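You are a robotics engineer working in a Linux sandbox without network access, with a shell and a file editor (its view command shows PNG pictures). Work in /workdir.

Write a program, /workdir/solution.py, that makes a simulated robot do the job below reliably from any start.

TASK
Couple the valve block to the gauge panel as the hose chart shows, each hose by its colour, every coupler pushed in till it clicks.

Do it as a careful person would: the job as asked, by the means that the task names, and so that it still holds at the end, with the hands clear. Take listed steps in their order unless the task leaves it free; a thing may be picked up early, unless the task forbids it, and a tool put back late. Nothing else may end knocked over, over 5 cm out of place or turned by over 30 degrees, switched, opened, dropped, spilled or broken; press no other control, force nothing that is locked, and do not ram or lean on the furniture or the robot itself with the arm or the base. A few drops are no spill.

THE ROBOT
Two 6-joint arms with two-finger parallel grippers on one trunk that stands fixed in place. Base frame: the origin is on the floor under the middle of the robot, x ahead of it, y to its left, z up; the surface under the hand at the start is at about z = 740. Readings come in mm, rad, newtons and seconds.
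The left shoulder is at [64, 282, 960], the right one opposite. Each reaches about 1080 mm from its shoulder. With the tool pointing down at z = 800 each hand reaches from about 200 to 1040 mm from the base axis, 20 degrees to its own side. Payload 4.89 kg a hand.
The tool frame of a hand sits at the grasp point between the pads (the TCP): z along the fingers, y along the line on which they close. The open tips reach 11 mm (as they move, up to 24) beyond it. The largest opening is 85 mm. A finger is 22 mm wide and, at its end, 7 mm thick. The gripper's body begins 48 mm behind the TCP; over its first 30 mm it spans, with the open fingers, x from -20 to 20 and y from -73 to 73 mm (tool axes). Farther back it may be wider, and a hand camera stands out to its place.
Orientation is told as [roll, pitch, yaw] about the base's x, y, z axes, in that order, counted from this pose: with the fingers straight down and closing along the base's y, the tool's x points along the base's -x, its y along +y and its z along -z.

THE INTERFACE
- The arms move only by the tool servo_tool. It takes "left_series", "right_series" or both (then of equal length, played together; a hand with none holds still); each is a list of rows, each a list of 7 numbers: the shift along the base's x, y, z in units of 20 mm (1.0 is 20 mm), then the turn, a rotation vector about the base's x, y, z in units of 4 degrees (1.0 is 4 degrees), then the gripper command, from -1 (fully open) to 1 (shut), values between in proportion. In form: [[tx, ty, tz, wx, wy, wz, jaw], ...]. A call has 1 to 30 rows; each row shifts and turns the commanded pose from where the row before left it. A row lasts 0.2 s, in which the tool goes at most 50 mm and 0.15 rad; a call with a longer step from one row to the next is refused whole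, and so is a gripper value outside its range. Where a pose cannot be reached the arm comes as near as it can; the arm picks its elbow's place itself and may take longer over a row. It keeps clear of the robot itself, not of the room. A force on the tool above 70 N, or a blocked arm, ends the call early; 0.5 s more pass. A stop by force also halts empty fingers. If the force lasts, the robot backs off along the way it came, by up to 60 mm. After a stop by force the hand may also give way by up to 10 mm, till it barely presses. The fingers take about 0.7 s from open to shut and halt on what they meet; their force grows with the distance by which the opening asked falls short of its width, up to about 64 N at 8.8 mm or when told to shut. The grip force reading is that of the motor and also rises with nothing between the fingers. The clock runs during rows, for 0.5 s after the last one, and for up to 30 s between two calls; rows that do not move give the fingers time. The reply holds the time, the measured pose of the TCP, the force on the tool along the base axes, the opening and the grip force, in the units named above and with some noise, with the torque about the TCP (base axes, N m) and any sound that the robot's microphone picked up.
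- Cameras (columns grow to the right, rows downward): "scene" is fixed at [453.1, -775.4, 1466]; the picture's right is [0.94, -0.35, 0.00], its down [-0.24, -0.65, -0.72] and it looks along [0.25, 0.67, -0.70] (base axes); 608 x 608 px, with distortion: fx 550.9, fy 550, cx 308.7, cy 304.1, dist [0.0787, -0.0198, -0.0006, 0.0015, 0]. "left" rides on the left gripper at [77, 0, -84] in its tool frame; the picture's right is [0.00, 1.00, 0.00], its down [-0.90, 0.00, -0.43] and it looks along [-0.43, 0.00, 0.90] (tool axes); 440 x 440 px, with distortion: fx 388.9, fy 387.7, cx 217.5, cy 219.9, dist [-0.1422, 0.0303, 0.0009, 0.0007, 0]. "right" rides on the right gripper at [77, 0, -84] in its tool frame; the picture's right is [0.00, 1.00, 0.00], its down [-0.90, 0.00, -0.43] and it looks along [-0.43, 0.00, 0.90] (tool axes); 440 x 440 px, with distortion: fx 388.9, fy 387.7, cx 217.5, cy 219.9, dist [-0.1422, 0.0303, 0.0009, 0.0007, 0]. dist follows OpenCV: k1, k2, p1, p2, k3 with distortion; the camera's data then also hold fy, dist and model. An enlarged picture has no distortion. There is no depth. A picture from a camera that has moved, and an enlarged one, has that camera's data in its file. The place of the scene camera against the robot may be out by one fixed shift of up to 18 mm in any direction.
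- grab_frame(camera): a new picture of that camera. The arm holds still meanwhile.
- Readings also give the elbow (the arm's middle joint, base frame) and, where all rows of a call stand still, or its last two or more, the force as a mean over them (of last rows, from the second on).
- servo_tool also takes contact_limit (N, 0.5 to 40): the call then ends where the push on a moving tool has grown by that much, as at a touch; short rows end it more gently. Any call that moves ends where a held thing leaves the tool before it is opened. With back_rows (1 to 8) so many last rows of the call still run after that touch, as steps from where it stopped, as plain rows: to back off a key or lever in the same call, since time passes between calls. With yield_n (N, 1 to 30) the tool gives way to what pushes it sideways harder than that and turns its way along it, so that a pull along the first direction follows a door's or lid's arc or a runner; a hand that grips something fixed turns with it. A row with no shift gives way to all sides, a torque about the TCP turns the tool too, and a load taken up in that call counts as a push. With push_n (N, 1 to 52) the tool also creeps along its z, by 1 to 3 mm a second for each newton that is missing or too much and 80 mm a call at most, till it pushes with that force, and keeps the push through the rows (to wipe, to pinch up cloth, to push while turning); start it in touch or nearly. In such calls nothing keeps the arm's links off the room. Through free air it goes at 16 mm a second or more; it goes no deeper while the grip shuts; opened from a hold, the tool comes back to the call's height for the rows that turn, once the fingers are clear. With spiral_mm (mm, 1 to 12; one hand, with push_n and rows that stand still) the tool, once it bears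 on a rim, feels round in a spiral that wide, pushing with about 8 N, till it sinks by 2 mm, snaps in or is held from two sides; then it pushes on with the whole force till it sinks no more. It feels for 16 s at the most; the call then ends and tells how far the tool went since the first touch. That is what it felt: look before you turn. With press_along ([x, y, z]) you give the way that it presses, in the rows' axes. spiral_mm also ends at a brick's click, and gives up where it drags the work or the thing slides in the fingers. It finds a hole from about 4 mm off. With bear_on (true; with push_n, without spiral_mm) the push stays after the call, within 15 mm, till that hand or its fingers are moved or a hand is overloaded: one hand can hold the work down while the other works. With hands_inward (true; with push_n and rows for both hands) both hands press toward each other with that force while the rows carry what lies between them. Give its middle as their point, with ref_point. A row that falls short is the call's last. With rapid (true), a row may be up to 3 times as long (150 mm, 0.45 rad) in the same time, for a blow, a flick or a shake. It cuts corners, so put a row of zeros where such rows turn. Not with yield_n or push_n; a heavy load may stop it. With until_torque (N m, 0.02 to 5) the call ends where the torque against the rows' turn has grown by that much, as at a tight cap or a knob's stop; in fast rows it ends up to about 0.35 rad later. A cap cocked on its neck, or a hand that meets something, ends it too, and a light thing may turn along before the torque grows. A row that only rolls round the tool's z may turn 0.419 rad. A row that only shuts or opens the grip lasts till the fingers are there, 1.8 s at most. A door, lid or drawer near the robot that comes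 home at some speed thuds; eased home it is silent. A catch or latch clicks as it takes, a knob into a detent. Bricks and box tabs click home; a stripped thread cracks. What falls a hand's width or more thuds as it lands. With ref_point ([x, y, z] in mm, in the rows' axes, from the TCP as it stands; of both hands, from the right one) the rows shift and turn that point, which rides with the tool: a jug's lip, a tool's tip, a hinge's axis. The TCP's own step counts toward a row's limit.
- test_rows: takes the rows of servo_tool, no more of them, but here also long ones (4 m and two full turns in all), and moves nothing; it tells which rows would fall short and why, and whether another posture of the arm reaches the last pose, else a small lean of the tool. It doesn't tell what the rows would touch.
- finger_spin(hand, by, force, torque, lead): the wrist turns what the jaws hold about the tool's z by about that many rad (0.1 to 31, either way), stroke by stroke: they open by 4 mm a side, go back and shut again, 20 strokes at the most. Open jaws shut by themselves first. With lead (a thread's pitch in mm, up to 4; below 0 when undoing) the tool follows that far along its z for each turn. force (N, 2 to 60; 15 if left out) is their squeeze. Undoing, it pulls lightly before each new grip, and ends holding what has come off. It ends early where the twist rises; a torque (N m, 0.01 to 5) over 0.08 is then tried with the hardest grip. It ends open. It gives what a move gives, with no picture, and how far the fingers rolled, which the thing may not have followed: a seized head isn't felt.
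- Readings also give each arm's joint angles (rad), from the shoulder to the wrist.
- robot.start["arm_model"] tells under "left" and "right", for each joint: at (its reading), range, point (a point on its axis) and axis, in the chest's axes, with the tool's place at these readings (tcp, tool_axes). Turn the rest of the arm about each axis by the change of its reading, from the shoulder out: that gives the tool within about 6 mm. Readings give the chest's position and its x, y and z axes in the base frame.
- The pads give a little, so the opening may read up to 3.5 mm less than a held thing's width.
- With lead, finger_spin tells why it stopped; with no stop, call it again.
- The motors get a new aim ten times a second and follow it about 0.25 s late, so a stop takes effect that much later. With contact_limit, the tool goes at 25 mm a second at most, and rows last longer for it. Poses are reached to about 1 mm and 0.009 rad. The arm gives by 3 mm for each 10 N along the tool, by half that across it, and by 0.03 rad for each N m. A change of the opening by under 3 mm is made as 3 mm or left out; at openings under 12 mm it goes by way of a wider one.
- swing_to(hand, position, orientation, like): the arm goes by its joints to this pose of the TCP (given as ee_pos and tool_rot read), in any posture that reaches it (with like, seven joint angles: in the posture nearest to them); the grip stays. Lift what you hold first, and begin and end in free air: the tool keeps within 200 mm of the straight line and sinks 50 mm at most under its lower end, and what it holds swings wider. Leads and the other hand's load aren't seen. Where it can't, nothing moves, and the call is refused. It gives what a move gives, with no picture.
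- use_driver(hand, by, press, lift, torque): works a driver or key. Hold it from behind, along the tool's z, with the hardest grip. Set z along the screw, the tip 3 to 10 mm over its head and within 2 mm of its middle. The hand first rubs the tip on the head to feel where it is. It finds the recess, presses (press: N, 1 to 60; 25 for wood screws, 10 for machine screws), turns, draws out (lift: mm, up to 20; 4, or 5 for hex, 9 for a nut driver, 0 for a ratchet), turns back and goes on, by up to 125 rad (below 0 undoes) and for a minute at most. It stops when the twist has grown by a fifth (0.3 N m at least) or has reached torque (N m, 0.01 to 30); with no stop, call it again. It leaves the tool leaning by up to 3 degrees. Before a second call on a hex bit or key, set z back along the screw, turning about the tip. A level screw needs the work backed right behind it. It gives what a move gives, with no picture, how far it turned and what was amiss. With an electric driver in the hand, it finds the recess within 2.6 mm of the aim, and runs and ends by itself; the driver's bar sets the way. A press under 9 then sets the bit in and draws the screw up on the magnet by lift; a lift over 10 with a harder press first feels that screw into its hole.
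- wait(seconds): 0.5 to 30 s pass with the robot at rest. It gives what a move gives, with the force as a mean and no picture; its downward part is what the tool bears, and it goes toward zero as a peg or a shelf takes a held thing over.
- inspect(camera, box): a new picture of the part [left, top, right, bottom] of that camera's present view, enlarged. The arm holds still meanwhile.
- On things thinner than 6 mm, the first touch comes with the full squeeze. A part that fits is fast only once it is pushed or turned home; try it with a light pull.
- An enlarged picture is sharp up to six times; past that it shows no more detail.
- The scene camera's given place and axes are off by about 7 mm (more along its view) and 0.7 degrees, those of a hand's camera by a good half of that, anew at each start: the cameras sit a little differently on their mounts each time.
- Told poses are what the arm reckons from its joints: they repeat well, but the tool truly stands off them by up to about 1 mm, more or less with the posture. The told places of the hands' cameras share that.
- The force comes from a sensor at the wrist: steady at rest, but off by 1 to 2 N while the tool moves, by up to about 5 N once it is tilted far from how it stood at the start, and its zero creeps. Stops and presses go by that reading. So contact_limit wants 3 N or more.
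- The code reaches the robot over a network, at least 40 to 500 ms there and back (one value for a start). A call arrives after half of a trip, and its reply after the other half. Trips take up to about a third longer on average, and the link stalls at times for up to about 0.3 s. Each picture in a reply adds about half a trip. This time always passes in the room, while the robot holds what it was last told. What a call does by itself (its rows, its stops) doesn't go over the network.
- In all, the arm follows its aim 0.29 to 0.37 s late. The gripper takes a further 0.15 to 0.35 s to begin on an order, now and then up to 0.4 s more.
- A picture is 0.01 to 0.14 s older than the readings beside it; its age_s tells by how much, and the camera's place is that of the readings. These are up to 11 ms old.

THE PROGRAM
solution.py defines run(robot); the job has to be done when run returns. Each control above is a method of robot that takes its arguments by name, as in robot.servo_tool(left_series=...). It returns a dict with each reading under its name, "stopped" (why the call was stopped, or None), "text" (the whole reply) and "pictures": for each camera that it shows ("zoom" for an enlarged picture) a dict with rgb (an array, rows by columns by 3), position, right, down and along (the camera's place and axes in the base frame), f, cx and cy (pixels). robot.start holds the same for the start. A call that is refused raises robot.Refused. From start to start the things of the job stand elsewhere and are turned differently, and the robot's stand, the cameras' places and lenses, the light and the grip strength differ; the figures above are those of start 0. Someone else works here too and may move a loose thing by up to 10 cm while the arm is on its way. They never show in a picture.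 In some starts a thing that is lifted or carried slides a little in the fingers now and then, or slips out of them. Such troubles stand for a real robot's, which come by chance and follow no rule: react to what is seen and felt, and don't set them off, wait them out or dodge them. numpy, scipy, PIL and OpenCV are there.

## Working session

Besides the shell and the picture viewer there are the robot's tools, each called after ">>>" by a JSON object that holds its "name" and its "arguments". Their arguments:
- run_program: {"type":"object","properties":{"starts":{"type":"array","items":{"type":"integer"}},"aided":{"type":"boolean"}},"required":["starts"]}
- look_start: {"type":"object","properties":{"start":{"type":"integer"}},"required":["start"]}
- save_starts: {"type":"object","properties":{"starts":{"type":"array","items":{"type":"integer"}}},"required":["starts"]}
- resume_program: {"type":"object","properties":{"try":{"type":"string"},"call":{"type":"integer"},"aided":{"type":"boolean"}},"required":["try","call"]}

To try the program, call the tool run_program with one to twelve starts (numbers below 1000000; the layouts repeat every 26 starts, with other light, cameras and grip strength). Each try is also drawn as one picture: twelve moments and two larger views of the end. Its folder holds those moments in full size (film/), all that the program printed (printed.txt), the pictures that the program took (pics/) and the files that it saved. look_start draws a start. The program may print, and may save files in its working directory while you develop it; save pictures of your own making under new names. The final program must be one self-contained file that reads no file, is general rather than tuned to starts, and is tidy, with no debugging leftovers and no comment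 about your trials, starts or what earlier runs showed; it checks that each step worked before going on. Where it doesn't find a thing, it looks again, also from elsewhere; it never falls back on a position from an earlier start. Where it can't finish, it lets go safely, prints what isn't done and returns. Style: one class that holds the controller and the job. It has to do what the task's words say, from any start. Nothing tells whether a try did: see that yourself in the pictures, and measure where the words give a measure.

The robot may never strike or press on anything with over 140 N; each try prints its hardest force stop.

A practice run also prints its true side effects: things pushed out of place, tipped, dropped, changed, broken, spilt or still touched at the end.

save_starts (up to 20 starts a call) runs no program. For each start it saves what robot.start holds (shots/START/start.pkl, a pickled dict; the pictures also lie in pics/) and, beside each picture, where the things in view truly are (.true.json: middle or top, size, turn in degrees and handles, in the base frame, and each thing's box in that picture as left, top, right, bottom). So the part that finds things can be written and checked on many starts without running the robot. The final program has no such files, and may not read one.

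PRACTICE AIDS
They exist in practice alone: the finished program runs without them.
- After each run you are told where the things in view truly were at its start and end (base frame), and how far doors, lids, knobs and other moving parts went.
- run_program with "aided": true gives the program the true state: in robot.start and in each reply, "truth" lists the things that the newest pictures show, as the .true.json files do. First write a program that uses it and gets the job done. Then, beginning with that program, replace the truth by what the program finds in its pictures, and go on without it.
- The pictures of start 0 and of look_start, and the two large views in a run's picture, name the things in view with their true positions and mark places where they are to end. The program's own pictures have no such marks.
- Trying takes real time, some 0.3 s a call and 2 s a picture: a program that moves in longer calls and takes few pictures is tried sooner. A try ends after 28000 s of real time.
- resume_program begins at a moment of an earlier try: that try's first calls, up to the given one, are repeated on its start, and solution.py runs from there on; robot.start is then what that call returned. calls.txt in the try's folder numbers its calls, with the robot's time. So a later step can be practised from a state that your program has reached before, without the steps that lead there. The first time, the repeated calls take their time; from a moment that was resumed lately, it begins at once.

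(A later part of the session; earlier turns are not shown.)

```bash
cd /workdir && sed -n 420,860p core.py
```

```text
        inside = (np.minimum(u, v) >= 0) & (np.maximum(u, v) < len(image))
        return np.where(inside, image[v * inside, u * inside], outside).reshape(np.shape(points)[:-1])

    def paint(self, view, distance, darkness=0.47):
        """For things at about this distance: each pixel's hose colour or BARE, and its light.

        The light is the logarithm of the whiteness against the bench around: high on steel, low on any sleeve.
        """
        scale = view["K"][0, 0] / distance
        rgb = cv2.GaussianBlur(view["rgb"], (0, 0), max(0.6, 0.3 * scale)) / self.tint[view["hand"]].astype(np.float32)
        hue, saturation, value = cv2.split(cv2.cvtColor(rgb / 255, cv2.COLOR_RGB2HSV))
        hue, white = np.where(hue > 300, hue - 360, hue), rgb.min(2) / 255
        small = cv2.resize(white, None, fx=0.25, fy=0.25, interpolation=cv2.INTER_AREA)
        ground = cv2.resize(cv2.morphologyEx(small, cv2.MORPH_CLOSE, self.disc(11 * scale)), value.shape[::-1])
        painted = np.full(value.shape, BARE, np.int8)
        painted[(value < darkness * ground) & (saturation < 0.3)] = BLACK
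        for number, (low, high) in enumerate(HUES.values()):
            painted[(hue >= low) & (hue < high) & (saturation > 0.3) & (saturation * value > 0.045)] = number
        return painted, np.log(np.clip(white / np.maximum(ground, 0.004), 0.15, 1.27))

    @staticmethod
    def disc(width):
        return cv2.getStructuringElement(cv2.MORPH_ELLIPSE, (int(width) | 1, int(width) | 1))

    # ------------------------------------------------------------------ finding the rig

    def find_labels(self, view):
        """Corners of the white port labels in a view, as directions."""
        white = cv2.GaussianBlur(view["rgb"].min(2), (0, 0), 0.7)
        bright = (white > 0.6 * np.percentile(white, 90)).astype(np.uint8)
        labels = []
        for contour in cv2.findContours(bright, cv2.RETR_LIST, cv2.CHAIN_APPROX_NONE)[0]:
            if cv2.contourArea(contour, True) > -120:
                continue
            hull = cv2.convexHull(contour)
            quad = cv2.approxPolyDP(hull, 0.04 * cv2.arcLength(hull, True), True).reshape(-1, 2).astype(float)
            if len(quad) != 4 or quad.min() < 5 or quad.max() > len(white) - 6:
                continue
            flat = self.on_level(view, self.straighten(view, quad), self.origin[2] + np.mean(ROW_TOP))
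            if np.abs(np.linalg.norm(flat - np.roll(flat, 1, 0), axis=1) - LABEL_SIZE).max() > 6:
                continue
            edges = [self.fit_edge(view, white, quad[i], quad[(i + 1) % 4], quad.mean(0)) for i in range(4)]
            if all(edge is not None for edge in edges):
                corners = np.cross(np.roll(edges, 1, 0), edges)
                labels.append(corners / corners[:, 2:])
        return labels

    def fit_edge(self, view, white, start, end, inside):
        """The straight edge of a label between two rough corners, as a line in the camera's axes."""
        normal = np.array([end[1] - start[1], start[0] - end[0]]) / np.linalg.norm(end - start)
        normal *= np.sign(normal @ (start - inside))
        steps = np.arange(-1.5, 4.01, 0.25)
        feet = start + np.linspace(0.15, 0.85, 12)[:, None] * (end - start)
        probes = feet[:, None] + steps[:, None] * normal
        fall = -np.diff(map_coordinates(white, [probes[..., 1], probes[..., 0]], order=3), axis=1)
        if fall.max(1).min() <= 0:
            return None
        fall = np.maximum(fall - 0.5 * fall.max(1, keepdims=True), 0)
        points = self.straighten(view, feet + (fall @ (steps[1:] - 0.125) / fall.sum(1))[:, None] * normal)[:, :2]
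        _, spread, directions = np.linalg.svd(points - points.mean(0))
        if spread[1] / np.sqrt(len(points)) * view["K"][0, 0] > 0.3:
            return None
        return np.r_[directions[1], -directions[1] @ points.mean(0)]

    def name_labels(self, view, labels):
        """Match labels to the rig's pattern: pairs of port and corners, and the rig's place and yaw."""
        ports = list(itertools.product((VALVE, GAUGE), range(6)))
        pattern = np.array([self.label_place(*port) for port in ports])
        seen = np.array([self.on_level(view, corners, self.origin[2] + np.mean(ROW_TOP)).mean(0) for corners in labels])
        best, best_score = ([], None), 0.0
        for yaw in range(-12, 13, 2):
            turned = pattern @ self.turn("z", yaw).T
            for centre, anchor in itertools.product(seen, turned):
                miss = np.linalg.norm((seen[:, None] - (turned + centre - anchor))[..., :2], axis=2)
                score = np.maximum(1 - (miss.min(1) / 11) ** 2, 0).sum()
                if score > best_score:
                    pairs = [(ports[m.argmin()], corners) for m, corners in zip(miss, labels) if m.min() < 11]
                    best, best_score = (pairs, np.r_[(centre - anchor)[:2], self.origin[2], yaw]), score
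        return best

    def find_rig(self):
        """Find the two blocks roughly, by their labels."""
        for y, x in itertools.product((0.0, -150.0, 150.0, -300.0, 300.0), (0.0, 100.0, -100.0)):
            hand = "right" if y <= 0 else "left"
            view = self.look(hand, np.array([760.0 + x, y - 30.0, self.origin[2]]), 440.0, 0.0, 5.0)
            pairs, rig = self.name_labels(view, self.find_labels(view)) if view else ([], None)
            if len(pairs) >= 8:
                self.origin, self.rig_axes = rig[:3], self.turn("z", rig[3])
                return
        raise Trouble("the valve block and the gauge panel were not found")

    def calibrate(self, hand):
        """Fit the camera's mount and the rig's place to the labels, seen from several sides."""
        target = self.to_base([45.0, 0.0, 40.0])
        heading = self.heading(hand, target)
        sightings, views = [], 0
        for yaw, pitch, distance in ((0, 15, 320), (65, 10, 320), (65, -20, 280), (0, -25, 280), (-65, -20, 280),
                                     (-65, 10, 320), (-30, 0, 360), (30, 0, 360), (0, -10, 400)):
            if views >= 6:
                break
            view = self.look(hand, target, distance, heading + yaw, pitch)
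            found = 0
            for corners in self.find_labels(view) if view else []:
                for port in itertools.product((VALVE, GAUGE), range(6)):
                    flat = self.to_rig(self.on_level(view, corners, self.origin[2] + ROW_TOP[port[0]]))
                    if np.linalg.norm(flat.mean(0) - self.label_place(*port)) < 20:
                        signs = np.sign(flat - flat.mean(0)) * [1, 1, 0]
                        sightings.append((view, corners, self.label_place(*port) + signs * LABEL_SIZE / 2))
                        found += 1
            views += found >= 3
        if views < 4:
            raise Trouble(f"the {hand} camera saw too few labels")

        def misses(x):
            turn = self.turn("z", x[9])
            out = []
            for view, corners, model in sightings:
                view = self.mounted(view, x[:6])
                local = (model @ turn.T + x[6:9] - view["origin"]) @ view["axes"].T
                out.append((local[:, :2] / local[:, 2:] - corners[:, :2]).ravel() * view["K"][0, 0])
            return np.concatenate(out)

        yaw = np.degrees(np.arctan2(self.rig_axes[1, 0], self.rig_axes[0, 0]))
        fit = least_squares(misses, np.r_[np.zeros(6), self.origin, yaw], loss="cauchy", f_scale=0.6)
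        if np.median(np.abs(fit.fun)) > 0.8:
            raise Trouble(f"the labels do not fit the {hand} camera's views")
        self.mount[hand], self.rig[hand] = fit.x[:6], fit.x[6:]
        rig = np.mean(list(self.rig.values()), axis=0)
        self.origin, self.rig_axes = rig[:3], self.turn("z", rig[3])
        self.tint[hand] = self.bench_tint([sighting[0] for sighting in sightings[::4]])

    def bench_tint(self, views):
        """The colour cast of a camera, from the grey bench in front of the valve block."""
        spots = self.to_base(list(itertools.product(range(-150, -70, 10), range(-200, 201, 20), [0])))
        samples = []
        for view in views:
            u, v = np.round(self.project(view, spots)).astype(int).T
            inside = (np.minimum(u, v) >= 0) & (np.maximum(u, v) < len(view["rgb"]))
            samples.append(cv2.blur(view["rgb"], (5, 5))[v[inside], u[inside]])
        samples = np.concatenate(samples)
        return np.median(samples / samples.mean(1, keepdims=True), axis=0)

    # ------------------------------------------------------------------ reading the chart

    def read_chart(self):
        """Which two ports each colour joins, from the dots at the ends of the chart's lines."""
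        for (distance, pitch), y in itertools.product(((540, -20), (620, -10), (460, -35)), (0, -130, 130)):
            view = self.look(HANDS[y < 0] if y else self.busy, self.to_base([400.0, y, 130.0]), distance, 0.0, pitch)
            rows = view and self.chart_rows(view, distance)
            if rows:
                self.chart = {colour: ((GAUGE, rows[0].index(colour)), (VALVE, rows[1].index(colour)))
                              for colour in COLOURS}
                return
        raise Trouble("the hose chart could not be read")

    def chart_rows(self, view, distance):
        """The colours of the chart's upper and lower dots from left to right, or None."""
        on_chart, painted = self.unhidden(view) & self.facing(view, CHART_FACE), self.paint(view, distance, 0.6)[0]
        pixels = np.argwhere(on_chart & (painted != BARE))
        directions = self.straighten(view, pixels[:, ::-1])[:, :2]
        depths = {}
        for number, colour in enumerate(COLOURS):
            mask = (painted == number).astype(np.uint8)
            depth, pieces = cv2.distanceTransform(mask, cv2.DIST_L2, 5), cv2.connectedComponents(mask)[1]
            depths[colour] = cv2.GaussianBlur(depth * ~np.isin(pieces, pieces[depth > 10.0]), (0, 0), 1.0)[tuple(pixels.T)]
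        dots = {}
        for colour in HUES:
            first = depths[colour].argmax()
            second = (depths[colour] * (np.abs(pixels[:, 0] - pixels[first, 0]) > 40)).argmax()
            dots[colour] = sorted((first, second), key=lambda dot: -pixels[dot, 0])
        rows = []
        for row in (0, 1):
            found = {colour: dots[colour][row] for colour in HUES}
            off = np.abs(np.polyval(np.polyfit(*directions[list(found.values())].T, 1), directions[:, 0]) - directions[:, 1])
            found["black"] = (depths["black"] * (off < 0.01)).argmax()
            order = sorted(COLOURS, key=lambda colour: -directions[found[colour], 0])
            steps = -np.diff([directions[found[colour], 0] for colour in order])
            radii = [depths[colour][dot] for colour, dot in found.items()]
            if (off[list(found.values())].max() >= 0.01 or steps.min() < 0.65 * steps.max()
                    or min(radii) < max(0.55 * max(radii), 2.5)):
                return None
            rows.append(order)
        return rows

    # ------------------------------------------------------------------ finding couplers on the bench

    def top_view(self, view):
        """The painted view and its light as maps of the bench, one cell per mm."""
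        painted, light = self.paint(view, view["origin"][2] - self.origin[2])
        painted = np.where(self.unhidden(view) & ~self.facing(view, FIXTURES), painted, UNSEEN)
        x, y = np.mgrid[BENCH_X[0]:BENCH_X[1], -BENCH_Y:BENCH_Y]
        points = self.to_base(np.dstack([x, y, np.full(x.shape, RADIUS)]))
        return self.sample(view, painted, points, UNSEEN), self.sample(view, light, points, 0.0)

    def survey(self, strips):
        """Maps of the bench's colours and light, from views over these distances to the left of the rig."""
        plan = np.full((int(BENCH_X[1] - BENCH_X[0]), int(2 * BENCH_Y)), UNSEEN, np.int8)
        light, nearest = np.zeros(plan.shape), np.full(plan.shape, np.inf)
        for y in strips:
            view = self.look(HANDS[y < 0] if y else self.busy, self.to_base([20.0, y, 0.0]), 420.0, 0.0, 20.0)
            if view:
                (part, lit), off = self.top_view(view), np.abs(np.arange(-BENCH_Y, BENCH_Y) - y)
                better = (part != UNSEEN) & (off < nearest)
                plan, light, nearest = np.where(better, part, plan), np.where(better, lit, light), np.where(better, off, nearest)
        return plan, light

    @staticmethod
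    def read_map(plan, points, outside=UNSEEN):
        """Cells of a bench map at points given in the rig's x and y."""
        cells = np.round(points[..., :2] - [BENCH_X[0], -BENCH_Y]).astype(int)
        inside = np.all((cells >= 0) & (cells < plan.shape), axis=-1)
        return np.where(inside, plan[cells[..., 0] * inside, cells[..., 1] * inside], outside)

    def cells_beside(self, plan, coupler, backward, across):
        """Cells of a bench map in a grid that is laid out from the middle of a coupler."""
        grid = np.array(list(itertools.product(backward, across, [0.0])), float)
        return self.read_map(plan, self.to_rig(coupler["middle"] + grid @ self.turn("z", coupler["yaw"]).T))

    def crowding(self, plan, coupler):
        """The share of the room for the fingers that other things take up."""
        return np.mean(self.cells_beside(plan, coupler, range(-10, 25, 2), [*range(-22, -11, 2), *range(12, 23, 2)]) > BARE)

    def find_couplers(self, plan, light, colour):
        """Lying couplers of a colour on the bench maps, best first: middle of the sleeve, yaw, tilt and score."""
        own = plan == COLOURS.index(colour)
        if colour == "black":
            own |= (plan == BARE) & (light < np.log(0.63))
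        spots = np.argwhere(cv2.blur(own.astype(np.float32), (13, 13))[::2, ::2] > 0.6) * 2.0 + [BENCH_X[0], -BENCH_Y]
        spots = spots[(spots[:, 0] > BENCH_X[0] + 6) & (spots[:, 0] < CHART[0][0])]
        yaws = np.tile(np.arange(0, 360, 7.5), len(spots))
        spots = spots.repeat(48, 0)

        def patch(layer, backward, across):
            grid = np.array([complex(*cell) for cell in itertools.product(backward, across)])
            offsets = np.exp(1j * np.radians(yaws))[:, None] * grid
            return self.read_map(layer, spots[:, None] + np.dstack([offsets.real, offsets.imag]), 0)

        likely = patch(own, (-8, 8), (0,)).any(1) & ~patch(own, (-21, 21), (0,)).all(1)
        spots, yaws = spots[likely], yaws[likely]
        along, across, core = range(-12, 13, 4), range(-6, 7, 3), (-2, 0, 2)
        body = patch(own, along, across).mean(1)
        hose, beyond = (np.max([patch(own, stretch, (side,)).mean(1) for side in (-3, 0, 3)], axis=0)
                        for stretch in (range(33, 43, 3), range(-40, -30, 3)))
        flanks = np.sort([(patch(light, along, (11 * side,)) - patch(light, along, (6 * side,))).mean(1)
                          for side in (-1, 1)], axis=0)
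        score = (7.4 * body + 2.9 * hose - 5.2 * beyond + 0.9 * flanks[0] + 2.8 * flanks[1] - 13.5
                 + 8.4 * patch(light, (-18, -21, -24), core).max(1) + 3.6 * patch(light, (18, 21, 24), core).mean(1)
                 - 4.3 * patch(light, along, across).max(1))
        score[body < 0.65] = -np.inf
        found = []
        while score.size and score.max() > -2.5:
            best = score.argmax()
            found.append({"colour": colour, "middle": self.to_base([*spots[best], RADIUS]), "tilt": 0.0,
                          "yaw": self.wrap(yaws[best] + self.rig["right"][3]), "score": score[best]})
            offsets = (spots - spots[best]) @ self.turn("z", yaws[best])[:2, :2]
            score[(np.abs(offsets[:, 0]) < 26) & (np.abs(offsets[:, 1]) < 13)] = -np.inf
        return found

    def nose_axis(self, coupler):
        return self.attitude(coupler["yaw"], coupler["tilt"])[:, 0]

    def sleeve_gap(self, view, directions, middle, yaw, tilt):
        """How far directions of a view pass outside the outline of a sleeve, in mm."""
        ring = np.linspace(0, 2 * np.pi, 24, endpoint=False)
        rims = np.array([(end, RADIUS * np.cos(a), RADIUS * np.sin(a)) for end in (-SLEEVE / 2, SLEEVE / 2) for a in ring])
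        local = (middle + rims @ self.attitude(yaw, tilt).T - view["origin"]) @ view["axes"].T
        flat = local[:, :2] / local[:, 2:]
        outline = flat[cv2.convexHull(flat.astype(np.float32), returnPoints=False).ravel()]
        edges = np.roll(outline, -1, 0) - outline
        normals = edges[:, ::-1] * [1, -1] / np.linalg.norm(edges, axis=1, keepdims=True)
        return (directions[:, :2] @ normals.T - (outline * normals).sum(1)).max(1) * local[:, 2].mean()

    def sleeve_outline(self, view, coupler, distance):
        """Directions of a view that show an edge near the outline of a roughly placed sleeve."""
        scale, pose = view["K"][0, 0] / distance, (coupler["middle"], coupler["yaw"], coupler["tilt"])
        painted, light = self.paint(view, distance)
        if coupler["colour"] == "black":    # a shadow can be as dark as this sleeve, but it has no sharp edge
            slope = np.dstack([cv2.Sobel(light, cv2.CV_32F, *order) for order in ((1, 0), (0, 1))]) * scale / 8
            edges = cv2.Canny(*cv2.split((1000 * slope).astype(np.int16)), 130, 260, L2gradient=True)
            rows, columns = np.nonzero((edges > 0) & self.unhidden(view))
            pixels, slope = np.c_[columns, rows][::2], slope[rows, columns][::2]
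            brighter = pixels + scale * slope / np.linalg.norm(slope, axis=1, keepdims=True)
        else:
            mask = ((painted == COLOURS.index(coupler["colour"])) & self.unhidden(view)).astype(np.uint8)
            for step, width in ((cv2.MORPH_CLOSE, 2.5), (cv2.MORPH_OPEN, 3.0)):
                mask = cv2.morphologyEx(mask, step, self.disc(width * scale))
            contours = cv2.findContours(mask, cv2.RETR_EXTERNAL, cv2.CHAIN_APPROX_NONE)[0]
            pixels, brighter = np.concatenate([np.zeros((0, 1, 2)), *contours])[::2], None
        if len(pixels) == 0:
            return np.zeros((0, 3))
        directions = self.straighten(view, pixels)
        gap = self.sleeve_gap(view, directions, *pose)
        outward = True if brighter is None else self.sleeve_gap(view, self.straighten(view, brighter), *pose) > gap + 0.7
        return directions[(np.abs(gap) < 7) & outward]

    def fit_sleeve(self, sightings):
        """A coupler's pose from the outline of its sleeve, or None; a single view leaves height and tilt as they are.

        Each sighting is a view and the coupler as it was roughly placed for that view.
        """
        outlines = []
        for view, coupler in sightings:
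            distance = np.linalg.norm(coupler["middle"] - view["origin"])
            directions, scale = self.sleeve_outline(view, coupler, distance), view["K"][0, 0] / distance
            if len(directions) < 16 * scale:
                return None
            outlines.append((view, directions, scale))
        rough = np.r_[coupler["middle"], coupler["yaw"], coupler["tilt"], 0.0]
        free = np.diag([1.0, 1.0, 1.0, 4.0, 4.0, 1.0])[[0, 1, 3, 5] if len(sightings) == 1 else slice(None)]

        def misses(change):
            *middle, yaw, tilt, swell = rough + change @ free
            gaps = [self.sleeve_gap(view, directions, middle, yaw, tilt) - swell for view, directions, _ in outlines]
            return np.r_[np.concatenate(gaps), tilt / 30, 3 * swell]

        fits = []
        for aside, tolerance in ((0.0, 2.0), (-2.5, 1.0), (2.5, 1.0)):
            change = np.r_[aside * self.turn("z", coupler["yaw"])[:2, 1], np.zeros(len(free) - 2)]
            change = least_squares(misses, change, loss="cauchy", f_scale=tolerance, max_nfev=20).x
            fits.append(least_squares(misses, change, loss="cauchy", f_scale=0.4, max_nfev=20))
        fit = min(fits, key=lambda fit: fit.cost)
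        *middle, yaw, tilt, swell = rough + fit.x @ free
        share = (np.abs(fit.fun) < 0.8).sum() / sum((SLEEVE + 2 * RADIUS) * scale for _, _, scale in outlines)
        if share < 0.6 or abs(swell) > 1.1:
            return None
        return {**coupler, "middle": np.array(middle), "yaw": self.wrap(yaw), "tilt": tilt, "fit": share, "swell": swell}

    def sleeve_front(self, view, coupler, reach):
        """How far the front edge of a sleeve is seen ahead of where it should be, or None."""
        painted, light = self.paint(view, np.linalg.norm(coupler["middle"] - view["origin"]))
        if coupler["colour"] != "black":
            light = np.where(painted == COLOURS.index(coupler["colour"]), -1.0, 0.0)
        shifts, arc = np.arange(-reach - 2.0, reach + 2.1, 0.5), np.radians(np.arange(-50, 51, 10))
        rims = np.array([[(SLEEVE / 2 + by, 7.3 * np.sin(a), -7.3 * np.cos(a)) for a in arc] for by in shifts])
        points = coupler["middle"] + rims @ self.attitude(coupler["yaw"], coupler["tilt"]).T
        profile = self.sample(view, np.where(self.unhidden(view), light, -1.0), points, -1.0)
        rise = np.minimum(profile[6:] - profile[:-6], 0.7).mean(1)
        if rise.max() < 0.3:
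            return None
        return np.mean(shifts[3:-3][(rise > 0.9 * rise.max()) & (np.abs(np.arange(len(rise)) - rise.argmax()) < 6)])

    def examine(self, coupler, flip=False):
        """The exact pose of a coupler, from close views on either side of it, or None."""
        side = self.side_of(coupler)
        flip ^= bool(side * self.nose_axis(coupler)[1] > 0.7)      # keeps the hand away from the rig
        yaw, sightings = coupler["yaw"] + 180.0 * flip, []
        for aside in (45.0, -45.0):
            whole = self.look(HANDS[side < 0], coupler["middle"], 280.0, yaw, 20.0, aside)
            found = [c for c in (self.find_couplers(*self.top_view(whole), coupler["colour"]) if whole else [])
                     if np.linalg.norm(c["middle"] - coupler["middle"]) < 20]
            if not found:
                return None
            coupler = min(found, key=lambda c: np.linalg.norm(c["middle"] - coupler["middle"]))
            sightings.append((self.picture(whole["hand"], (whole, coupler["middle"])), coupler))
        fitted = self.fit_sleeve(sightings)
        if fitted is None or not 2.0 < self.to_rig(fitted["middle"])[2] < 45.0:
            return None
        fitted["flat"] = self.to_rig(fitted["middle"])[2] < RADIUS + 2.5 and abs(fitted["tilt"]) < 7
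        if fitted["flat"]:
            fitted["middle"][2], fitted["tilt"] = self.origin[2] + RADIUS, 0.0
        return fitted

    def side_of(self, coupler):
        return 1 if self.to_rig(coupler["middle"])[1] > 0 else -1

    def failures_at(self, coupler):
        return sum(np.linalg.norm(coupler["middle"] - place) < 12.0 for place in self.awkward)

    def find_end(self, colour):
        """The loose coupler of a hose that is best taken, and the way to take it; None if none is at hand."""
        side = self.side[colour]
        for strips in ((470 * side, 260 * side), (0, -260 * side, -470 * side, 260 * side)):
            self.plan, light = self.survey(strips)
            couplers = self.find_couplers(self.plan, light, colour)
            couplers.sort(key=lambda c: max(4.0 - c["score"], 0) + 20 * self.crowding(self.plan, c) + 4 * self.failures_at(c)
                          + (self.direct_way(c) is None) + 0.003 * np.linalg.norm(c["middle"] - self.origin))
            for coupler in couplers[:3]:
                while self.failures_at(coupler) < 2:
                    fitted = self.examine(coupler, self.failures_at(coupler) > 0)
                    way = fitted and self.find_way(fitted)
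                    if way:
                        return fitted, way
                    self.awkward += [coupler["middle"]] * (1 if coupler["score"] > 1.0 and not fitted else 2)
            if any(coupler["score"] > 2.0 for coupler in couplers):
                break
        return None

    def order_of_work(self):
        """The colours: a hose before those that it lies on, and otherwise the ones nearest to the rig first."""
        first = 1 if self.busy == "left" else -1
        plan = self.survey([first * y for y in (260, 470, -260, -470)])[0]
        masks = {colour: (plan == number).astype(np.uint8) for number, colour in enumerate(COLOURS)}
        offset, covered = {}, {}
        for colour, mask in masks.items():
            across = np.nonzero(cv2.morphologyEx(mask, cv2.MORPH_OPEN, self.disc(3)))[1] - BENCH_Y
            offset[colour] = np.median(across) if len(across) else 0.0
            self.side[colour] = 1 if offset[colour] >= 0 else -1
            between = np.zeros(mask.shape, bool)
            for angle, reach in itertools.product(np.radians(np.arange(0, 180, 15)), (6, 10, 15)):
                step = np.round(reach * np.array([np.cos(angle), np.sin(angle)])).astype(int)
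                between |= (np.roll(mask, step, (0, 1)) & np.roll(mask, -step, (0, 1))) > 0
            for other in COLOURS:
                covered[colour, other] = np.sum(between & (masks[other] > 0)) if other != colour else 0
        order, left = [], list(COLOURS)
        while left:
            order.append(min(left, key=lambda colour: (
                sum(covered[colour, other] > 2 * covered[other, colour] + 15 for other in left), abs(offset[colour]))))
            left.remove(order[-1])
        return order

    # ------------------------------------------------------------------ planning a coupler's way

    def anchor(self, colour):
        """The port in which a coupler of this hose stands, or None."""
        return next((port for port in self.chart[colour] if port in self.standing), None)

    def port_for(self, coupler):
        """The free port of a coupler's hose; of two, the one nearer to its side of the bench."""
        ports = [port for port in self.chart[coupler["colour"]] if port not in self.standing]
        return max(ports, key=lambda port: self.side_of(coupler) * self.label_place(*port)[1])

    def grasp_pose(self, coupler, lean):
        """Pose that has the fingertips round a sleeve, with the hand leaning back over the hose."""
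        pitch = lean + coupler["tilt"]
        grip = coupler["middle"] - GRIP_BEHIND * self.nose_axis(coupler)
        return grip - self.attitude(coupler["yaw"], pitch) @ GRIP, coupler["yaw"], pitch

    def can_grasp(self, hand, coupler, lean, fixtures):
        place, yaw, pitch = self.grasp_pose(coupler, lean)
        return (0 <= pitch <= 62 and self.reaches(hand, place, yaw, pitch, 16.0)
                and self.clearance(hand, place, yaw, pitch, fixtures) > 5)

    def plug_yaw(self, hand, port, lean):
        """The best yaw for plugging with a hand that leans so against the coupler, or None."""
        mouth = self.port_place(port)
        others = [self.port_place(other) for other in self.standing if other != port]
        options = []
        for yaw in range(-80, 81, 10):
            axes = self.attitude(yaw, lean - 90.0)
            place = mouth + 23.5 * UP - axes @ GRIP
            if not self.reaches(hand, place + 30.0 * UP, yaw, lean - 90.0, 16.0):
```

```bash
cd /workdir && sed -n 860,1289p core.py
```

```text
            if not self.reaches(hand, place + 30.0 * UP, yaw, lean - 90.0, 16.0):
                continue
            if self.clearance(hand, place, yaw, lean - 90.0) < 4:
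                continue
            lens = place + axes @ CAMERA
            room = min([np.linalg.norm((lens - other)[:2]) for other in others] + [70.0])
            options.append((0.25 * abs(yaw) - room, yaw))
        return min(options)[1] if options else None

    def direct_way(self, coupler, fixtures=FIXTURES):
        """Hand and lean that take a coupler straight to its port, or None."""
        port = self.port_for(coupler)
        leans = range(60, 15 if port[0] == VALVE else 45, -5)
        for hand, lean in itertools.product(self.hands_by_distance(coupler["middle"]), leans):
            if self.can_grasp(hand, coupler, lean, fixtures) and self.plug_yaw(hand, port, lean) is not None:
                return {"hand": hand, "lean": lean}
        return None

    def free_spots(self, coupler):
        """Poses on the open bench that a coupler's hose reaches to, the nearest and clearest first."""
        anchor, spots = self.anchor(coupler["colour"]), []
        for x, y, yaw in itertools.product(range(-110, 71, 30), range(40, 481, 40), range(-120, 121, 20)):
            spot = {**coupler, "middle": self.to_base([x, y * self.side_of(coupler), RADIUS]), "yaw": float(yaw),
                    "tilt": 0.0, "flat": True}
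            if (y < 220 and x > -100) or (anchor and np.linalg.norm(spot["middle"] - self.port_place(anchor)) > TETHER - 20):
                continue
            near = self.cells_beside(self.plan, spot, range(-40, 57, 3), range(-30, 31, 3))
            if not anchor:
                near = near[near != COLOURS.index(coupler["colour"])]
            spots.append((np.linalg.norm(spot["middle"] - coupler["middle"]) + 1.5 * abs(self.wrap(yaw - coupler["yaw"]))
                          + 6000 * np.mean(near != BARE), spot))
        return [spot for _, spot in sorted(spots, key=lambda pair: pair[0])]

    def staged_way(self, coupler, fixtures):
        """Hand and lean that take a coupler to a spot from where it can go to its port, or None."""
        port = self.port_for(coupler)
        pluggers = [hand for hand in HANDS if self.plug_yaw(hand, port, 60) is not None]
        hands = sorted(self.hands_by_distance(coupler["middle"]), key=lambda hand: hand not in pluggers)
        ways = [way for way in itertools.product(hands, (20, 0, 40, 55)) if self.can_grasp(way[0], coupler, way[1], fixtures)]
        for spot in self.free_spots(coupler) if ways else []:
            hand, lean = ways[0]
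            takers = [hand] if hand in pluggers else pluggers
            behind = {**spot, "middle": spot["middle"] - 20 * self.nose_axis(spot)}
            if self.can_grasp(hand, spot, lean, fixtures) and any(
                    all(self.can_grasp(taker, pose, 60, fixtures) for pose in (spot, behind)) for taker in takers):
                return {"hand": hand, "lean": lean, "spot": spot, "onward": hand in pluggers}
        return None

    def find_way(self, coupler):
        """How to get a coupler to its port, if possible without the hand among the coupled hoses; or None."""
        for fixtures in (FIXTURES + LOOPS, FIXTURES)[not self.standing:]:
            way = self.direct_way(coupler, fixtures) or self.staged_way(coupler, fixtures)
            if way:
                return way
        return None

    def landing_spot(self, colour, port):
        """A clear place for the other end of a hose whose first end goes to this port."""
        free = (self.plan == BARE) | (self.plan == COLOURS.index(colour))
        room = cv2.distanceTransform(cv2.medianBlur(free.astype(np.uint8), 3), cv2.DIST_L2, 5)
        spots = np.array(list(itertools.product(range(-70, 141, 10), range(220, 461, 10), [0])), float) * [1, self.side[colour], 1]
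        beyond = np.maximum(np.linalg.norm((self.to_base(spots) - self.port_place(port))[:, :2], axis=1) - TETHER, 0)
        merit = (np.minimum(self.read_map(room, spots, 0), 55) + 0.5 * np.minimum(np.abs(spots[:, 1]), 320)
                 - 0.08 * np.abs(spots[:, 0] + 20) - 5 * beyond)
        return self.to_base(spots[merit.argmax()])

    # ------------------------------------------------------------------ taking, carrying and laying couplers

    def pick(self, hand, coupler, lean):
        """Go to a lying coupler, look at it once more, and take it."""
        place, yaw, pitch = self.grasp_pose(coupler, lean)
        self.opening[hand] = NARROW if self.failures_at(coupler) else AJAR
        self.awkward.append(coupler["middle"])
        self.travel(hand, place + 22.0 * UP, yaw, pitch)
        self.go(hand, place + 18.0 * UP, yaw, pitch, rest=1)
        view = self.picture(hand)
        seen = self.fit_sleeve([(view, coupler)]) or self.recentred(view, coupler, 10.0)
        if np.linalg.norm(seen["middle"] - coupler["middle"]) > 1.5:
            coupler = seen
            place, yaw, pitch = self.grasp_pose(coupler, lean)
            self.go(hand, place + 14.0 * UP, yaw, pitch, rest=1)
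        self.grasp(hand, coupler, lean)
        self.awkward.pop()

    def recentred(self, view, coupler, reach):
        """The coupler, shifted along its axis to where a close view shows it."""
        ahead = self.sleeve_front(view, coupler, reach)
        if ahead is None:
            raise Trouble(f"the {coupler['colour']} coupler is not between the fingers")
        return {**coupler, "middle": coupler["middle"] + ahead * self.nose_axis(coupler)}

    def grasp(self, hand, coupler, lean):
        """Lower the fingers round a coupler, till they touch the bench if it lies flat, and lift it."""
        place, yaw, pitch = self.grasp_pose(coupler, lean)
        spare = RADIUS + (self.attitude(yaw, pitch) @ (HEEL - GRIP))[2] if coupler["flat"] else 0.0
        self.go(hand, place - (spare + 3.5) * coupler["flat"] * UP, yaw, pitch, speed=3.0, contact_limit=5.0)
        short = self.pose(hand)[0][2] - place[2] + spare
        if short > 2.5:
            raise Trouble(f"the fingers met something beside the {coupler['colour']} coupler")
        if coupler["flat"]:
            coupler = {**coupler, "middle": coupler["middle"] + short * UP}
        if self.state["stopped"]:
            self.shift(hand, max(spare + 0.2, 1.0) * UP)
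        self.take_hold(hand, coupler, lean)
        self.shift(hand, 40.0 * UP)
        self.check_grip(hand)

    def take_hold(self, hand, coupler, lean):
        width = self.set_jaws(hand, 0.0)
        if abs(width - 2 * RADIUS) > 1.2:
            raise Trouble(f"the grip on the {coupler['colour']} coupler was {width} mm wide")
        place, axes = self.pose(hand)
        tip = coupler["middle"] + (SLEEVE / 2 + NOSE) * self.nose_axis(coupler)
        self.held = {**coupler, "lean": lean, "nose": (tip - place) @ axes * [1, 0, 1]}

    def check_grip(self, hand):
        if abs(self.state[hand + "_width"] - 2 * RADIUS) > 2.0:
            raise Trouble("the coupler slipped out of the fingers")

    def set_down(self, hand, spot):
        """Bring the held coupler down on the bench, with its hose trailing behind it."""
        place, yaw, pitch = self.grasp_pose(spot, self.held["lean"])
        start = self.pose(hand)[0]
        height = 90.0 if abs(self.to_rig(start)[1]) > 200.0 and self.to_rig(start)[2] < 120.0 else 300.0
        self.move(hand, [(self.at_height(start, height), *self.angles(hand)), (self.at_height(place, min(height, 200.0)), yaw, pitch),
                         (place + 10.0 * UP, yaw, pitch)], speed=25.0, rest=1)
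        self.go(hand, place - 4.0 * UP, yaw, pitch, speed=3.0, contact_limit=5.0)
        self.check_grip(hand)

    def regrasp(self, hand, spot, lean):
        """Swing the hand to a new lean over the coupler that it has set down, which its fingers keep from rolling."""
        self.set_jaws(hand, 2 * RADIUS + 1.0)
        grip, before = self.point(hand, GRIP), self.held["lean"]
        coupler = {**spot, "middle": grip + GRIP_BEHIND * self.nose_axis(spot)}
        self.held = None
        poses = [self.grasp_pose(coupler, step) for step in np.linspace(before, lean, 9)]
        self.move(hand, [(place + 1.5 * UP, yaw, pitch) for place, yaw, pitch in poses], rest=1)
        coupler = self.recentred(self.picture(hand), coupler, 20.0)
        coupler["middle"][2] = spot["middle"][2]
        place, yaw, pitch = self.grasp_pose(coupler, lean)
        self.go(hand, np.r_[place[:2], self.pose(hand)[0][2] + 1.5], yaw, pitch, speed=6.0, rest=1)
        self.grasp(hand, coupler, lean)

    def release(self, hand):
        self.set_jaws(hand, max(AJAR, self.opening[hand]))
        self.held = None
        self.shift(hand, 40.0 * UP, contact_limit=12.0)

    def hoist(self, hand, port):
        """Lift a hose by the held end till it hangs free, and let its other end down on a clear place."""
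        spot, pitch = self.landing_spot(self.held["colour"], port), self.held["lean"] - 90.0
        outward = (spot - self.port_place(port)) * [1, 1, 0]
        over = spot + 25.0 * outward / np.linalg.norm(outward) - 60.0 * self.rig_axes[:, 0]
        start = self.pose(hand)[0]
        start = start + max(-70.0 - self.to_rig(start)[0], 0.0) * self.rig_axes[:, 0]
        self.move(hand, [(self.at_height(start, 140.0), *self.angles(hand)), (self.at_height(start, HANG + 90.0), 0.0, pitch)], speed=25.0)
        self.move(hand, [(self.at_height(over, HANG + 90.0), 0.0, pitch)], speed=20.0, rest=8)
        self.move(hand, [(self.at_height(over, HANG - 30.0), 0.0, pitch)], speed=20.0)
        self.check_grip(hand)

    # ------------------------------------------------------------------ plugging

    def heard_click(self):
        return any("snap" in sound or "click" in sound for sound in self.sounds)

    def plug(self, hand, port):
        """Carry the held coupler to a port, set it in and push it till it clicks."""
        colour, nose, pitch = self.held["colour"], self.held["nose"], self.held["lean"] - 90.0
        yaw = self.plug_yaw(hand, port, self.held["lean"])
        if yaw is None:
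            raise Trouble(f"port {self.port_name(port)} is out of the {hand} hand's reach")
        mouth, ahead = self.port_place(port, hand), self.turn("z", yaw)[:, 0]
        place = mouth - self.attitude(yaw, pitch) @ nose
        if self.anchor(colour):
            start = self.pose(hand)[0]
            x, y, _ = self.to_rig(start)
            beside = self.to_base([x, np.clip(y, -220.0, 220.0), 320.0])
            way = [(self.at_height(start, 130.0), *self.angles(hand)), (beside, yaw, pitch), (self.at_height(place, 320.0), yaw, pitch)]
        else:
            self.hoist(hand, port)
            way = [(self.at_height(place, 200.0), yaw, pitch)]
        self.move(hand, way + [(place + 60.0 * UP, yaw, pitch)], speed=25.0)
        for attempt in range(3):
            if attempt:
                self.sweep_mouth(hand, place, yaw, pitch, ahead if attempt == 1 else self.attitude(yaw, pitch)[:, 1])
            self.go(hand, place + 7.0 * UP, yaw, pitch, speed=10.0, rest=1)
            self.go(hand, place + 5.0 * UP + (0.0, -2.0, 2.0)[attempt] * ahead, yaw, pitch, rest=1)
            self.check_grip(hand)
            if self.enter_bore(hand, nose, mouth):
                break
            self.shift(hand, 30.0 * UP)
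        else:
            raise Trouble(f"the bore of port {self.port_name(port)} was not found")
        self.standing[port], self.held = colour, None
        if self.heard_click():
            self.clicked.add(port)
            self.back_off(hand, yaw, pitch)
            return
        tip = self.point(hand, nose)
        axis = tip + ahead * ((mouth - tip) @ ahead)
        self.press_home(hand, port, axis + (NOSE + SLEEVE) * UP, yaw, pitch)

    def sweep_mouth(self, hand, place, yaw, pitch, way):
        """Wipe the nose across a port, to move a hose that may lie on it."""
        self.go(hand, place - 17.0 * way + 22.0 * UP, yaw, pitch, speed=10.0)
        self.go(hand, place - 17.0 * way + 1.5 * UP, yaw, pitch, speed=4.0, contact_limit=5.0)
        self.go(hand, place + 16.0 * way + 1.5 * UP, yaw, pitch, speed=4.0, contact_limit=5.0)

    def enter_bore(self, hand, nose, mouth):
        """Lower the nose into the port below it; tells whether the bore holds it."""
        self.sounds.clear()
        self.shift(hand, -26.0 * UP, speed=2.0, contact_limit=15.0)
        for searched in (False, True):
            self.check_grip(hand)
            depth = mouth[2] - self.point(hand, nose)[2]
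            if self.heard_click() or (4.0 < depth < 11.5 and self.held_sideways(hand)):
                return True
            if searched or depth > 9.0 or depth < -2.5:
                return False
            self.play(hand, [self.row(hand)] * 2, push_n=18.0, spiral_mm=5.0, press_along=[0.0, 0.0, -1.0])

    def held_sideways(self, hand):
        """Whether the held coupler meets a wall on both sides."""
        across, pushes = self.pose(hand)[1][:, 1], []
        idle = self.force(hand)
        for by in (2.5, -5.0):
            self.shift(hand, by * across, rest=1)
            pushes.append(-np.sign(by) * (self.force(hand) - idle) @ across)
        self.shift(hand, 2.5 * across)
        return min(pushes) > 1.5 and sum(pushes) > 5.0

    def press_home(self, hand, port, shoulder, yaw, pitch):
        """Take a standing coupler by its ferrule and push on its shoulder, rocking it so that it cannot wedge."""
        axes, ahead = self.attitude(yaw, pitch), self.turn("z", yaw)[:, 0]
        seated = self.port_place(port, hand)[2] + SLEEVE
        self.sounds.clear()
        for bias in (-0.5, -3.0, 2.0):
            self.set_jaws(hand, AJAR - 3.0)
            self.go(hand, shoulder + bias * ahead + 2.0 * UP - axes @ TOE, yaw, pitch, speed=8.0, rest=1)
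            width = self.set_jaws(hand, 0.0)
            if width > 13.5:
                shoulder = shoulder + 4.0 * UP
                continue
            if width < 7.5:
                del self.standing[port]
                break
            idle = self.force(hand)
            self.shift(hand, -15.0 * UP - 1.5 * ahead, speed=3.0)
            for swing in range(12):
                push = (self.force(hand) - idle)[2]
                home = swing >= 2 and push > 30.0 and self.point(hand, TOE)[2] < seated + 1.2
                if self.heard_click() or home:
                    self.clicked.add(port)
                if port in self.clicked or push > 55.0:
                    break
                phase = np.linspace(0.0, np.pi, 7)[:, None]
                path = ((-1) ** (swing + 1) * 4.5 * np.sin(phase) * ahead + (-1) ** (swing // 2) * 2.0
                        * np.sin(2 * phase) * axes[:, 1] - 2.5 * phase / np.pi * UP)
                self.play(hand, [self.row(hand, step) for step in np.diff(path, axis=0)])
            self.shift(hand, max(push, 0.0) / STIFFNESS * UP + 1.5 * ahead)
            if port in self.clicked:
                break
        self.back_off(hand, yaw, pitch)
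        if port not in self.clicked:
            raise Trouble(f"no click at port {self.port_name(port)}")

    def back_off(self, hand, yaw, pitch):
        """Let go of a standing coupler and draw the hand away from its hose."""
        self.set_jaws(hand, AJAR - 2.0)
        clear = self.pose(hand)[0] - 40.0 * self.attitude(yaw, pitch - 15.0)[:, 2]
        self.go(hand, clear, yaw, pitch, speed=12.0)
        self.shift(hand, -70.0 * self.attitude(yaw, pitch)[:, 2], speed=20.0)

    def come_to(self, port):
        """Bring a hand's open fingers before the coupler that stands in a port; gives the hand, its yaw and its lean."""
        colour = self.standing.pop(port)
        ways = [(hand, self.plug_yaw(hand, port, lean), lean)
                for hand in self.hands_by_distance(self.port_place(port)) for lean in (50, 60)]
        self.standing[port] = colour
        hand, yaw, lean = next((way for way in ways if way[1] is not None), (None,) * 3)
        if hand is None:
            raise Trouble(f"port {self.port_name(port)} is out of reach")
        axes = self.attitude(yaw, lean - 90.0)
        before = self.port_place(port, hand) + (SLEEVE + 8.0) * UP - axes @ TOE - 40.0 * self.attitude(yaw, lean - 105.0)[:, 2]
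        self.opening[hand] = AJAR - 3.0
        self.travel(hand, before - 70.0 * axes[:, 2], yaw, lean - 90.0)
        self.go(hand, before, yaw, lean - 90.0, speed=15.0, rest=1)
        return hand, yaw, lean

    def press_again(self, port):
        """Come back to a coupler that stands in its port, and push it home."""
        hand, yaw, lean = self.come_to(port)
        self.press_home(hand, port, self.port_place(port, hand) + (SLEEVE + 6.0) * UP, yaw, lean - 90.0)

    def unplug(self, port):
        """Pull a coupler out of its port again, rocking it; gives the hand that then holds it."""
        hand, yaw, lean = self.come_to(port)
        coupler = {"colour": self.standing[port], "middle": self.port_place(port, hand) + (SLEEVE / 2 + 1.0) * UP,
                   "yaw": yaw, "tilt": -90.0}
        place, _, pitch = self.grasp_pose(coupler, lean)
        ahead = self.turn("z", yaw)[:, 0]
        for _ in range(3):
            self.set_jaws(hand, AJAR - 3.0)
            self.go(hand, place - 3.0 * UP, yaw, pitch, speed=5.0, rest=1, contact_limit=10.0)
            self.take_hold(hand, coupler, lean)
            idle, self.held = self.force(hand), None
            for swing in range(7):
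                self.play(hand, [self.row(hand, 1.0 * UP + (-1) ** swing * step * ahead) for step in (1.2, 1.2, -1.2, -1.2)])
                if abs(self.state[hand + "_width"] - 2 * RADIUS) > 2.0:
                    break
                if swing >= 3 and (idle - self.force(hand))[2] < 6.0:
                    del self.standing[port]
                    self.clicked.discard(port)
                    self.held = {**coupler, "lean": lean, "nose": (coupler["middle"] - (SLEEVE / 2 + NOSE - 3.0) * UP - place)
                                 @ self.attitude(yaw, pitch) * [1, 0, 1]}
                    self.shift(hand, 30.0 * UP)
                    return hand
        self.back_off(hand, yaw, pitch)
        raise Trouble(f"the coupler would not come out of port {self.port_name(port)}")

    def check_ports(self):
        """Look whether each sleeve sits on its port; one that is not seen so no longer counts as clicked."""
        doubtful = set(self.clicked)
        disc = np.array([(x, y, 0.0) for x, y in itertools.product(range(-6, 7, 2), repeat=2) if np.hypot(x, y) < 6.5])
        for y, yaw, pitch in ((0, 0, -20), (70, -25, -15), (-70, 25, -15), (-70, -20, -30), (70, 20, -30), (0, 0, -5)):
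            view = doubtful and self.look(self.busy, self.to_base([70.0, y, 60.0]), 370.0, yaw, pitch)
            if not view:
                continue
            painted, light = self.paint(view, 370.0)[0], view["rgb"].max(2)
            dark = (light < 0.4 * np.percentile(light, 85)) & np.isin(painted, (BARE, BLACK))
            for port in list(doubtful):
                colour = self.standing[port]
                mask = (dark if colour == "black" else painted == COLOURS.index(colour)) & self.unhidden(view)
                foot, top = (self.sample(view, mask, self.port_place(port) + points, False).mean()
                             for points in (disc, 0.6 * disc + 22.0 * UP))
                if foot > 0.8 and top > 0.6:
                    doubtful.remove(port)
        self.clicked -= doubtful

    # ------------------------------------------------------------------ the job

    @staticmethod
    def port_name(port):
        return PORT_NAMES[port[0]][port[1]]

    def work_on(self, colour):
        """One step toward having a hose coupled; tells whether there was one to take."""
        loose = [port for port in self.chart[colour] if port in self.standing and port not in self.clicked]
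        if loose:
            self.press_again(loose[0])
            return True
        end, anchor = self.find_end(colour), self.anchor(colour)
        if end is None:
            if anchor:      # hoisting the hose by its coupled end brings the other one out into the open
                self.plug(self.unplug(anchor), anchor)
            return anchor is not None
        coupler, way = end
        hand, port = way["hand"], self.port_for(coupler)
        self.side[colour] = self.side_of(coupler)
        self.pick(hand, coupler, way["lean"])
        if "spot" in way:
            self.set_down(hand, way["spot"])
            if not way["onward"]:
                self.release(hand)
                return True
            self.regrasp(hand, way["spot"], 60)
        self.plug(hand, port)
        return True

    def let_go(self):
        """Put down what the working hand holds, and lift the hand clear."""
        hand = self.busy
        try:
            if self.held and self.state[hand + "_width"] > 3.0:
                side = self.to_base([-60.0, 280.0 * self.side[self.held["colour"]], RADIUS])
                spots = self.free_spots({**self.held, "middle": side, "yaw": 0.0})
                spot = next((spot for spot in spots if self.can_grasp(hand, spot, self.held["lean"], FIXTURES)), None)
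                if spot:
                    self.set_down(hand, spot)
        except (Trouble, self.robot.Refused) as trouble:
            print(f"Could not lay the coupler back: {trouble}")
        self.release(hand)

    def connect(self, colour, steps):
        """Couple both ends of a hose, in so many steps at the most."""
        for _ in range(steps):
            try:
                if self.clicked.issuperset(self.chart[colour]) or not self.work_on(colour):
                    return
            except (Trouble, self.robot.Refused) as trouble:
                print(f"{colour} hose: {trouble}")
                self.let_go()

    def undone(self):
        return [f"{colour} hose to port {self.port_name(port)}"
                for colour, ports in self.chart.items() for port in ports if port not in self.clicked]

    def do_job(self):
        self.take_over("right")
        self.find_rig()
        for hand in ("right", "left"):
            self.calibrate(hand)
        self.read_chart()
        order = self.order_of_work()
        for _ in range(4):
            for colour in order:
                self.connect(colour, 8)
            self.check_ports()
            for port in set(self.standing) - self.clicked:
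                self.connect(self.standing[port], 1)
            if not self.undone():
                return
            self.awkward.clear()

    def run(self):
        try:
            self.do_job()
        except (Trouble, self.robot.Refused) as trouble:
            print(f"Stopped: {trouble}")
            self.let_go()
        try:
            self.park(self.busy)
        except (Trouble, self.robot.Refused) as trouble:
            print(f"Could not park: {trouble}")
        undone = self.undone() if self.chart else ["all hoses"]
        print("Not done: " + ", ".join(undone) if undone else "All six hoses are coupled.")


def run(robot):
    HoseJob(robot).run()
```

```bash
cd /workdir && Q=1 python sm.py 60 runs/020_start{1,5}
```

```text
== runs/020_start1
 119 c79 v26 orange E(60,-352,8,135,0) pickr60 [the fingers met something beside the orange co]
 160 c102 v33 orange E(59,-352,9,135,-8) pickr60 ->4
 248 c149 v41 yellow E(23,228,8,-16,0) pickl0 pivot ->A nobore SWEEP nobore SWEEP nobore [the bore of port A was not found]
 375 c215 v50 yellow E(-124,250,11,4,-10) pickl60 ->A spiral [no click at port A]
 557 c300 v66 yellow E(48,316,8,30,0) pickl20 [the fingers met something beside the yellow co]
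 596 c321 v73 yellow E(48,315,8,30,0) pickl20 [the fingers met something beside the yellow co]
 641 c343 v80 yellow UNPLUG POP ->A ok
 728 c384 v83 yellow E(-24,334,8,16,0) pickl50 [the fingers met something beside the yellow co]
 769 c406 v90 yellow E(-24,332,8,16,0) pickl50 [the fingers met something beside the yellow co]
 886 c471 v105 red E(-29,-282,8,49,0) pickr0 pivot ->P nobore SWEEP spiral nobore SWEEP spiral nobore [the bore of port P was not found]
1027 c538 v114 red E(-150,-157,8,10,0) pickr0 pivot ->P nobore SWEEP nobore SWEEP nobore [the bore of port P was not found]
1345 c697 v140 black x E(6,249,8,-70,0) pickl0
1590 c823 v165 green E(-47,-276,8,59,0) pickr0 pivot ->2 nobore SWEEP nobore SWEEP spiral nobore [the bore of port 2 was not found]
1722 c886 v174 green E(-71,-313,8,2,0) pickr60 [the grip on the green coupler was 17.3 mm wide]
1763 c910 v181 green E(-72,-314,8,2,0) pickr60 [the grip on the green coupler was 17.3 mm wide]
1815 c932 v188 green UNPLUG POP ->B ok
2060 c1061 v207 blue
Traceback (most recent call last):
SystemError: time cap

2060.8 END real 2680.9
== runs/020_start5
 134 c77 v26 orange E(-45,-272,8,51,0) pickr0 pivot ->4 nobore SWEEP nobore SWEEP nobore [the bore of port 4 was not found]
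 437 c218 v51 yellow E(77,278,8,-45,0) pickl0 [the fingers met something beside the yellow co]
 488 c241 v58 yellow E(77,276,8,-43,0) pickl0 [the fingers met something beside the yellow co]
 535 c262 v65 yellow UNPLUG POP ->A ok
 655 c316 v72 yellow x UNPLUG POP ->A ok
 789 c376 v82 yellow E(26,172,8,-57,0) noway UNPLUG POP ->A ok
 926 c437 v93 yellow UNPLUG POP ->A ok
1044 c491 v100 yellow UNPLUG POP ->A ok
1162 c545 v107 blue E(14,343,11,-132,0) pickl60 ->1 spiral nobore SWEEP spiral nobore SWEEP spiral nobore [the bore of port 1 was not found]
1421 c648 v123 blue E(87,229,13,-72,1) pickl0 pivot [the blue coupler is not between the fingers]
1488 c678 v131 blue E(-52,280,8,-49,0) pickl0 [the fingers met something beside the blue coup]
1545 c701 v138 blue E(-50,280,11,-49,-9) pickl25 [the fingers met something beside the blue coup]
1592 c722 v145 blue UNPLUG POP ->1 ok
1683 c761 v148 blue E(46,252,8,-81,0) pickl0 [the fingers met something beside the blue coup]
1734 c784 v155 blue E(49,249,12,-80,-6) pickl55 ->T
1832 c828 v163 black E(-29,301,8,-21,0) pickl55 [the fingers met something beside the black cou]
1874 c849 v170 black E(-29,316,8,-19,0) pickl60 [the fingers met something beside the black cou]
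1921 c870 v177 black E(-30,301,8,-20,0) pickl60 [the fingers met something beside the black cou]
1968 c891 v184 black x
2079 c948 v198 red
Traceback (most recent call last):
SystemError: time cap

2079.6 END real 2570.1
```

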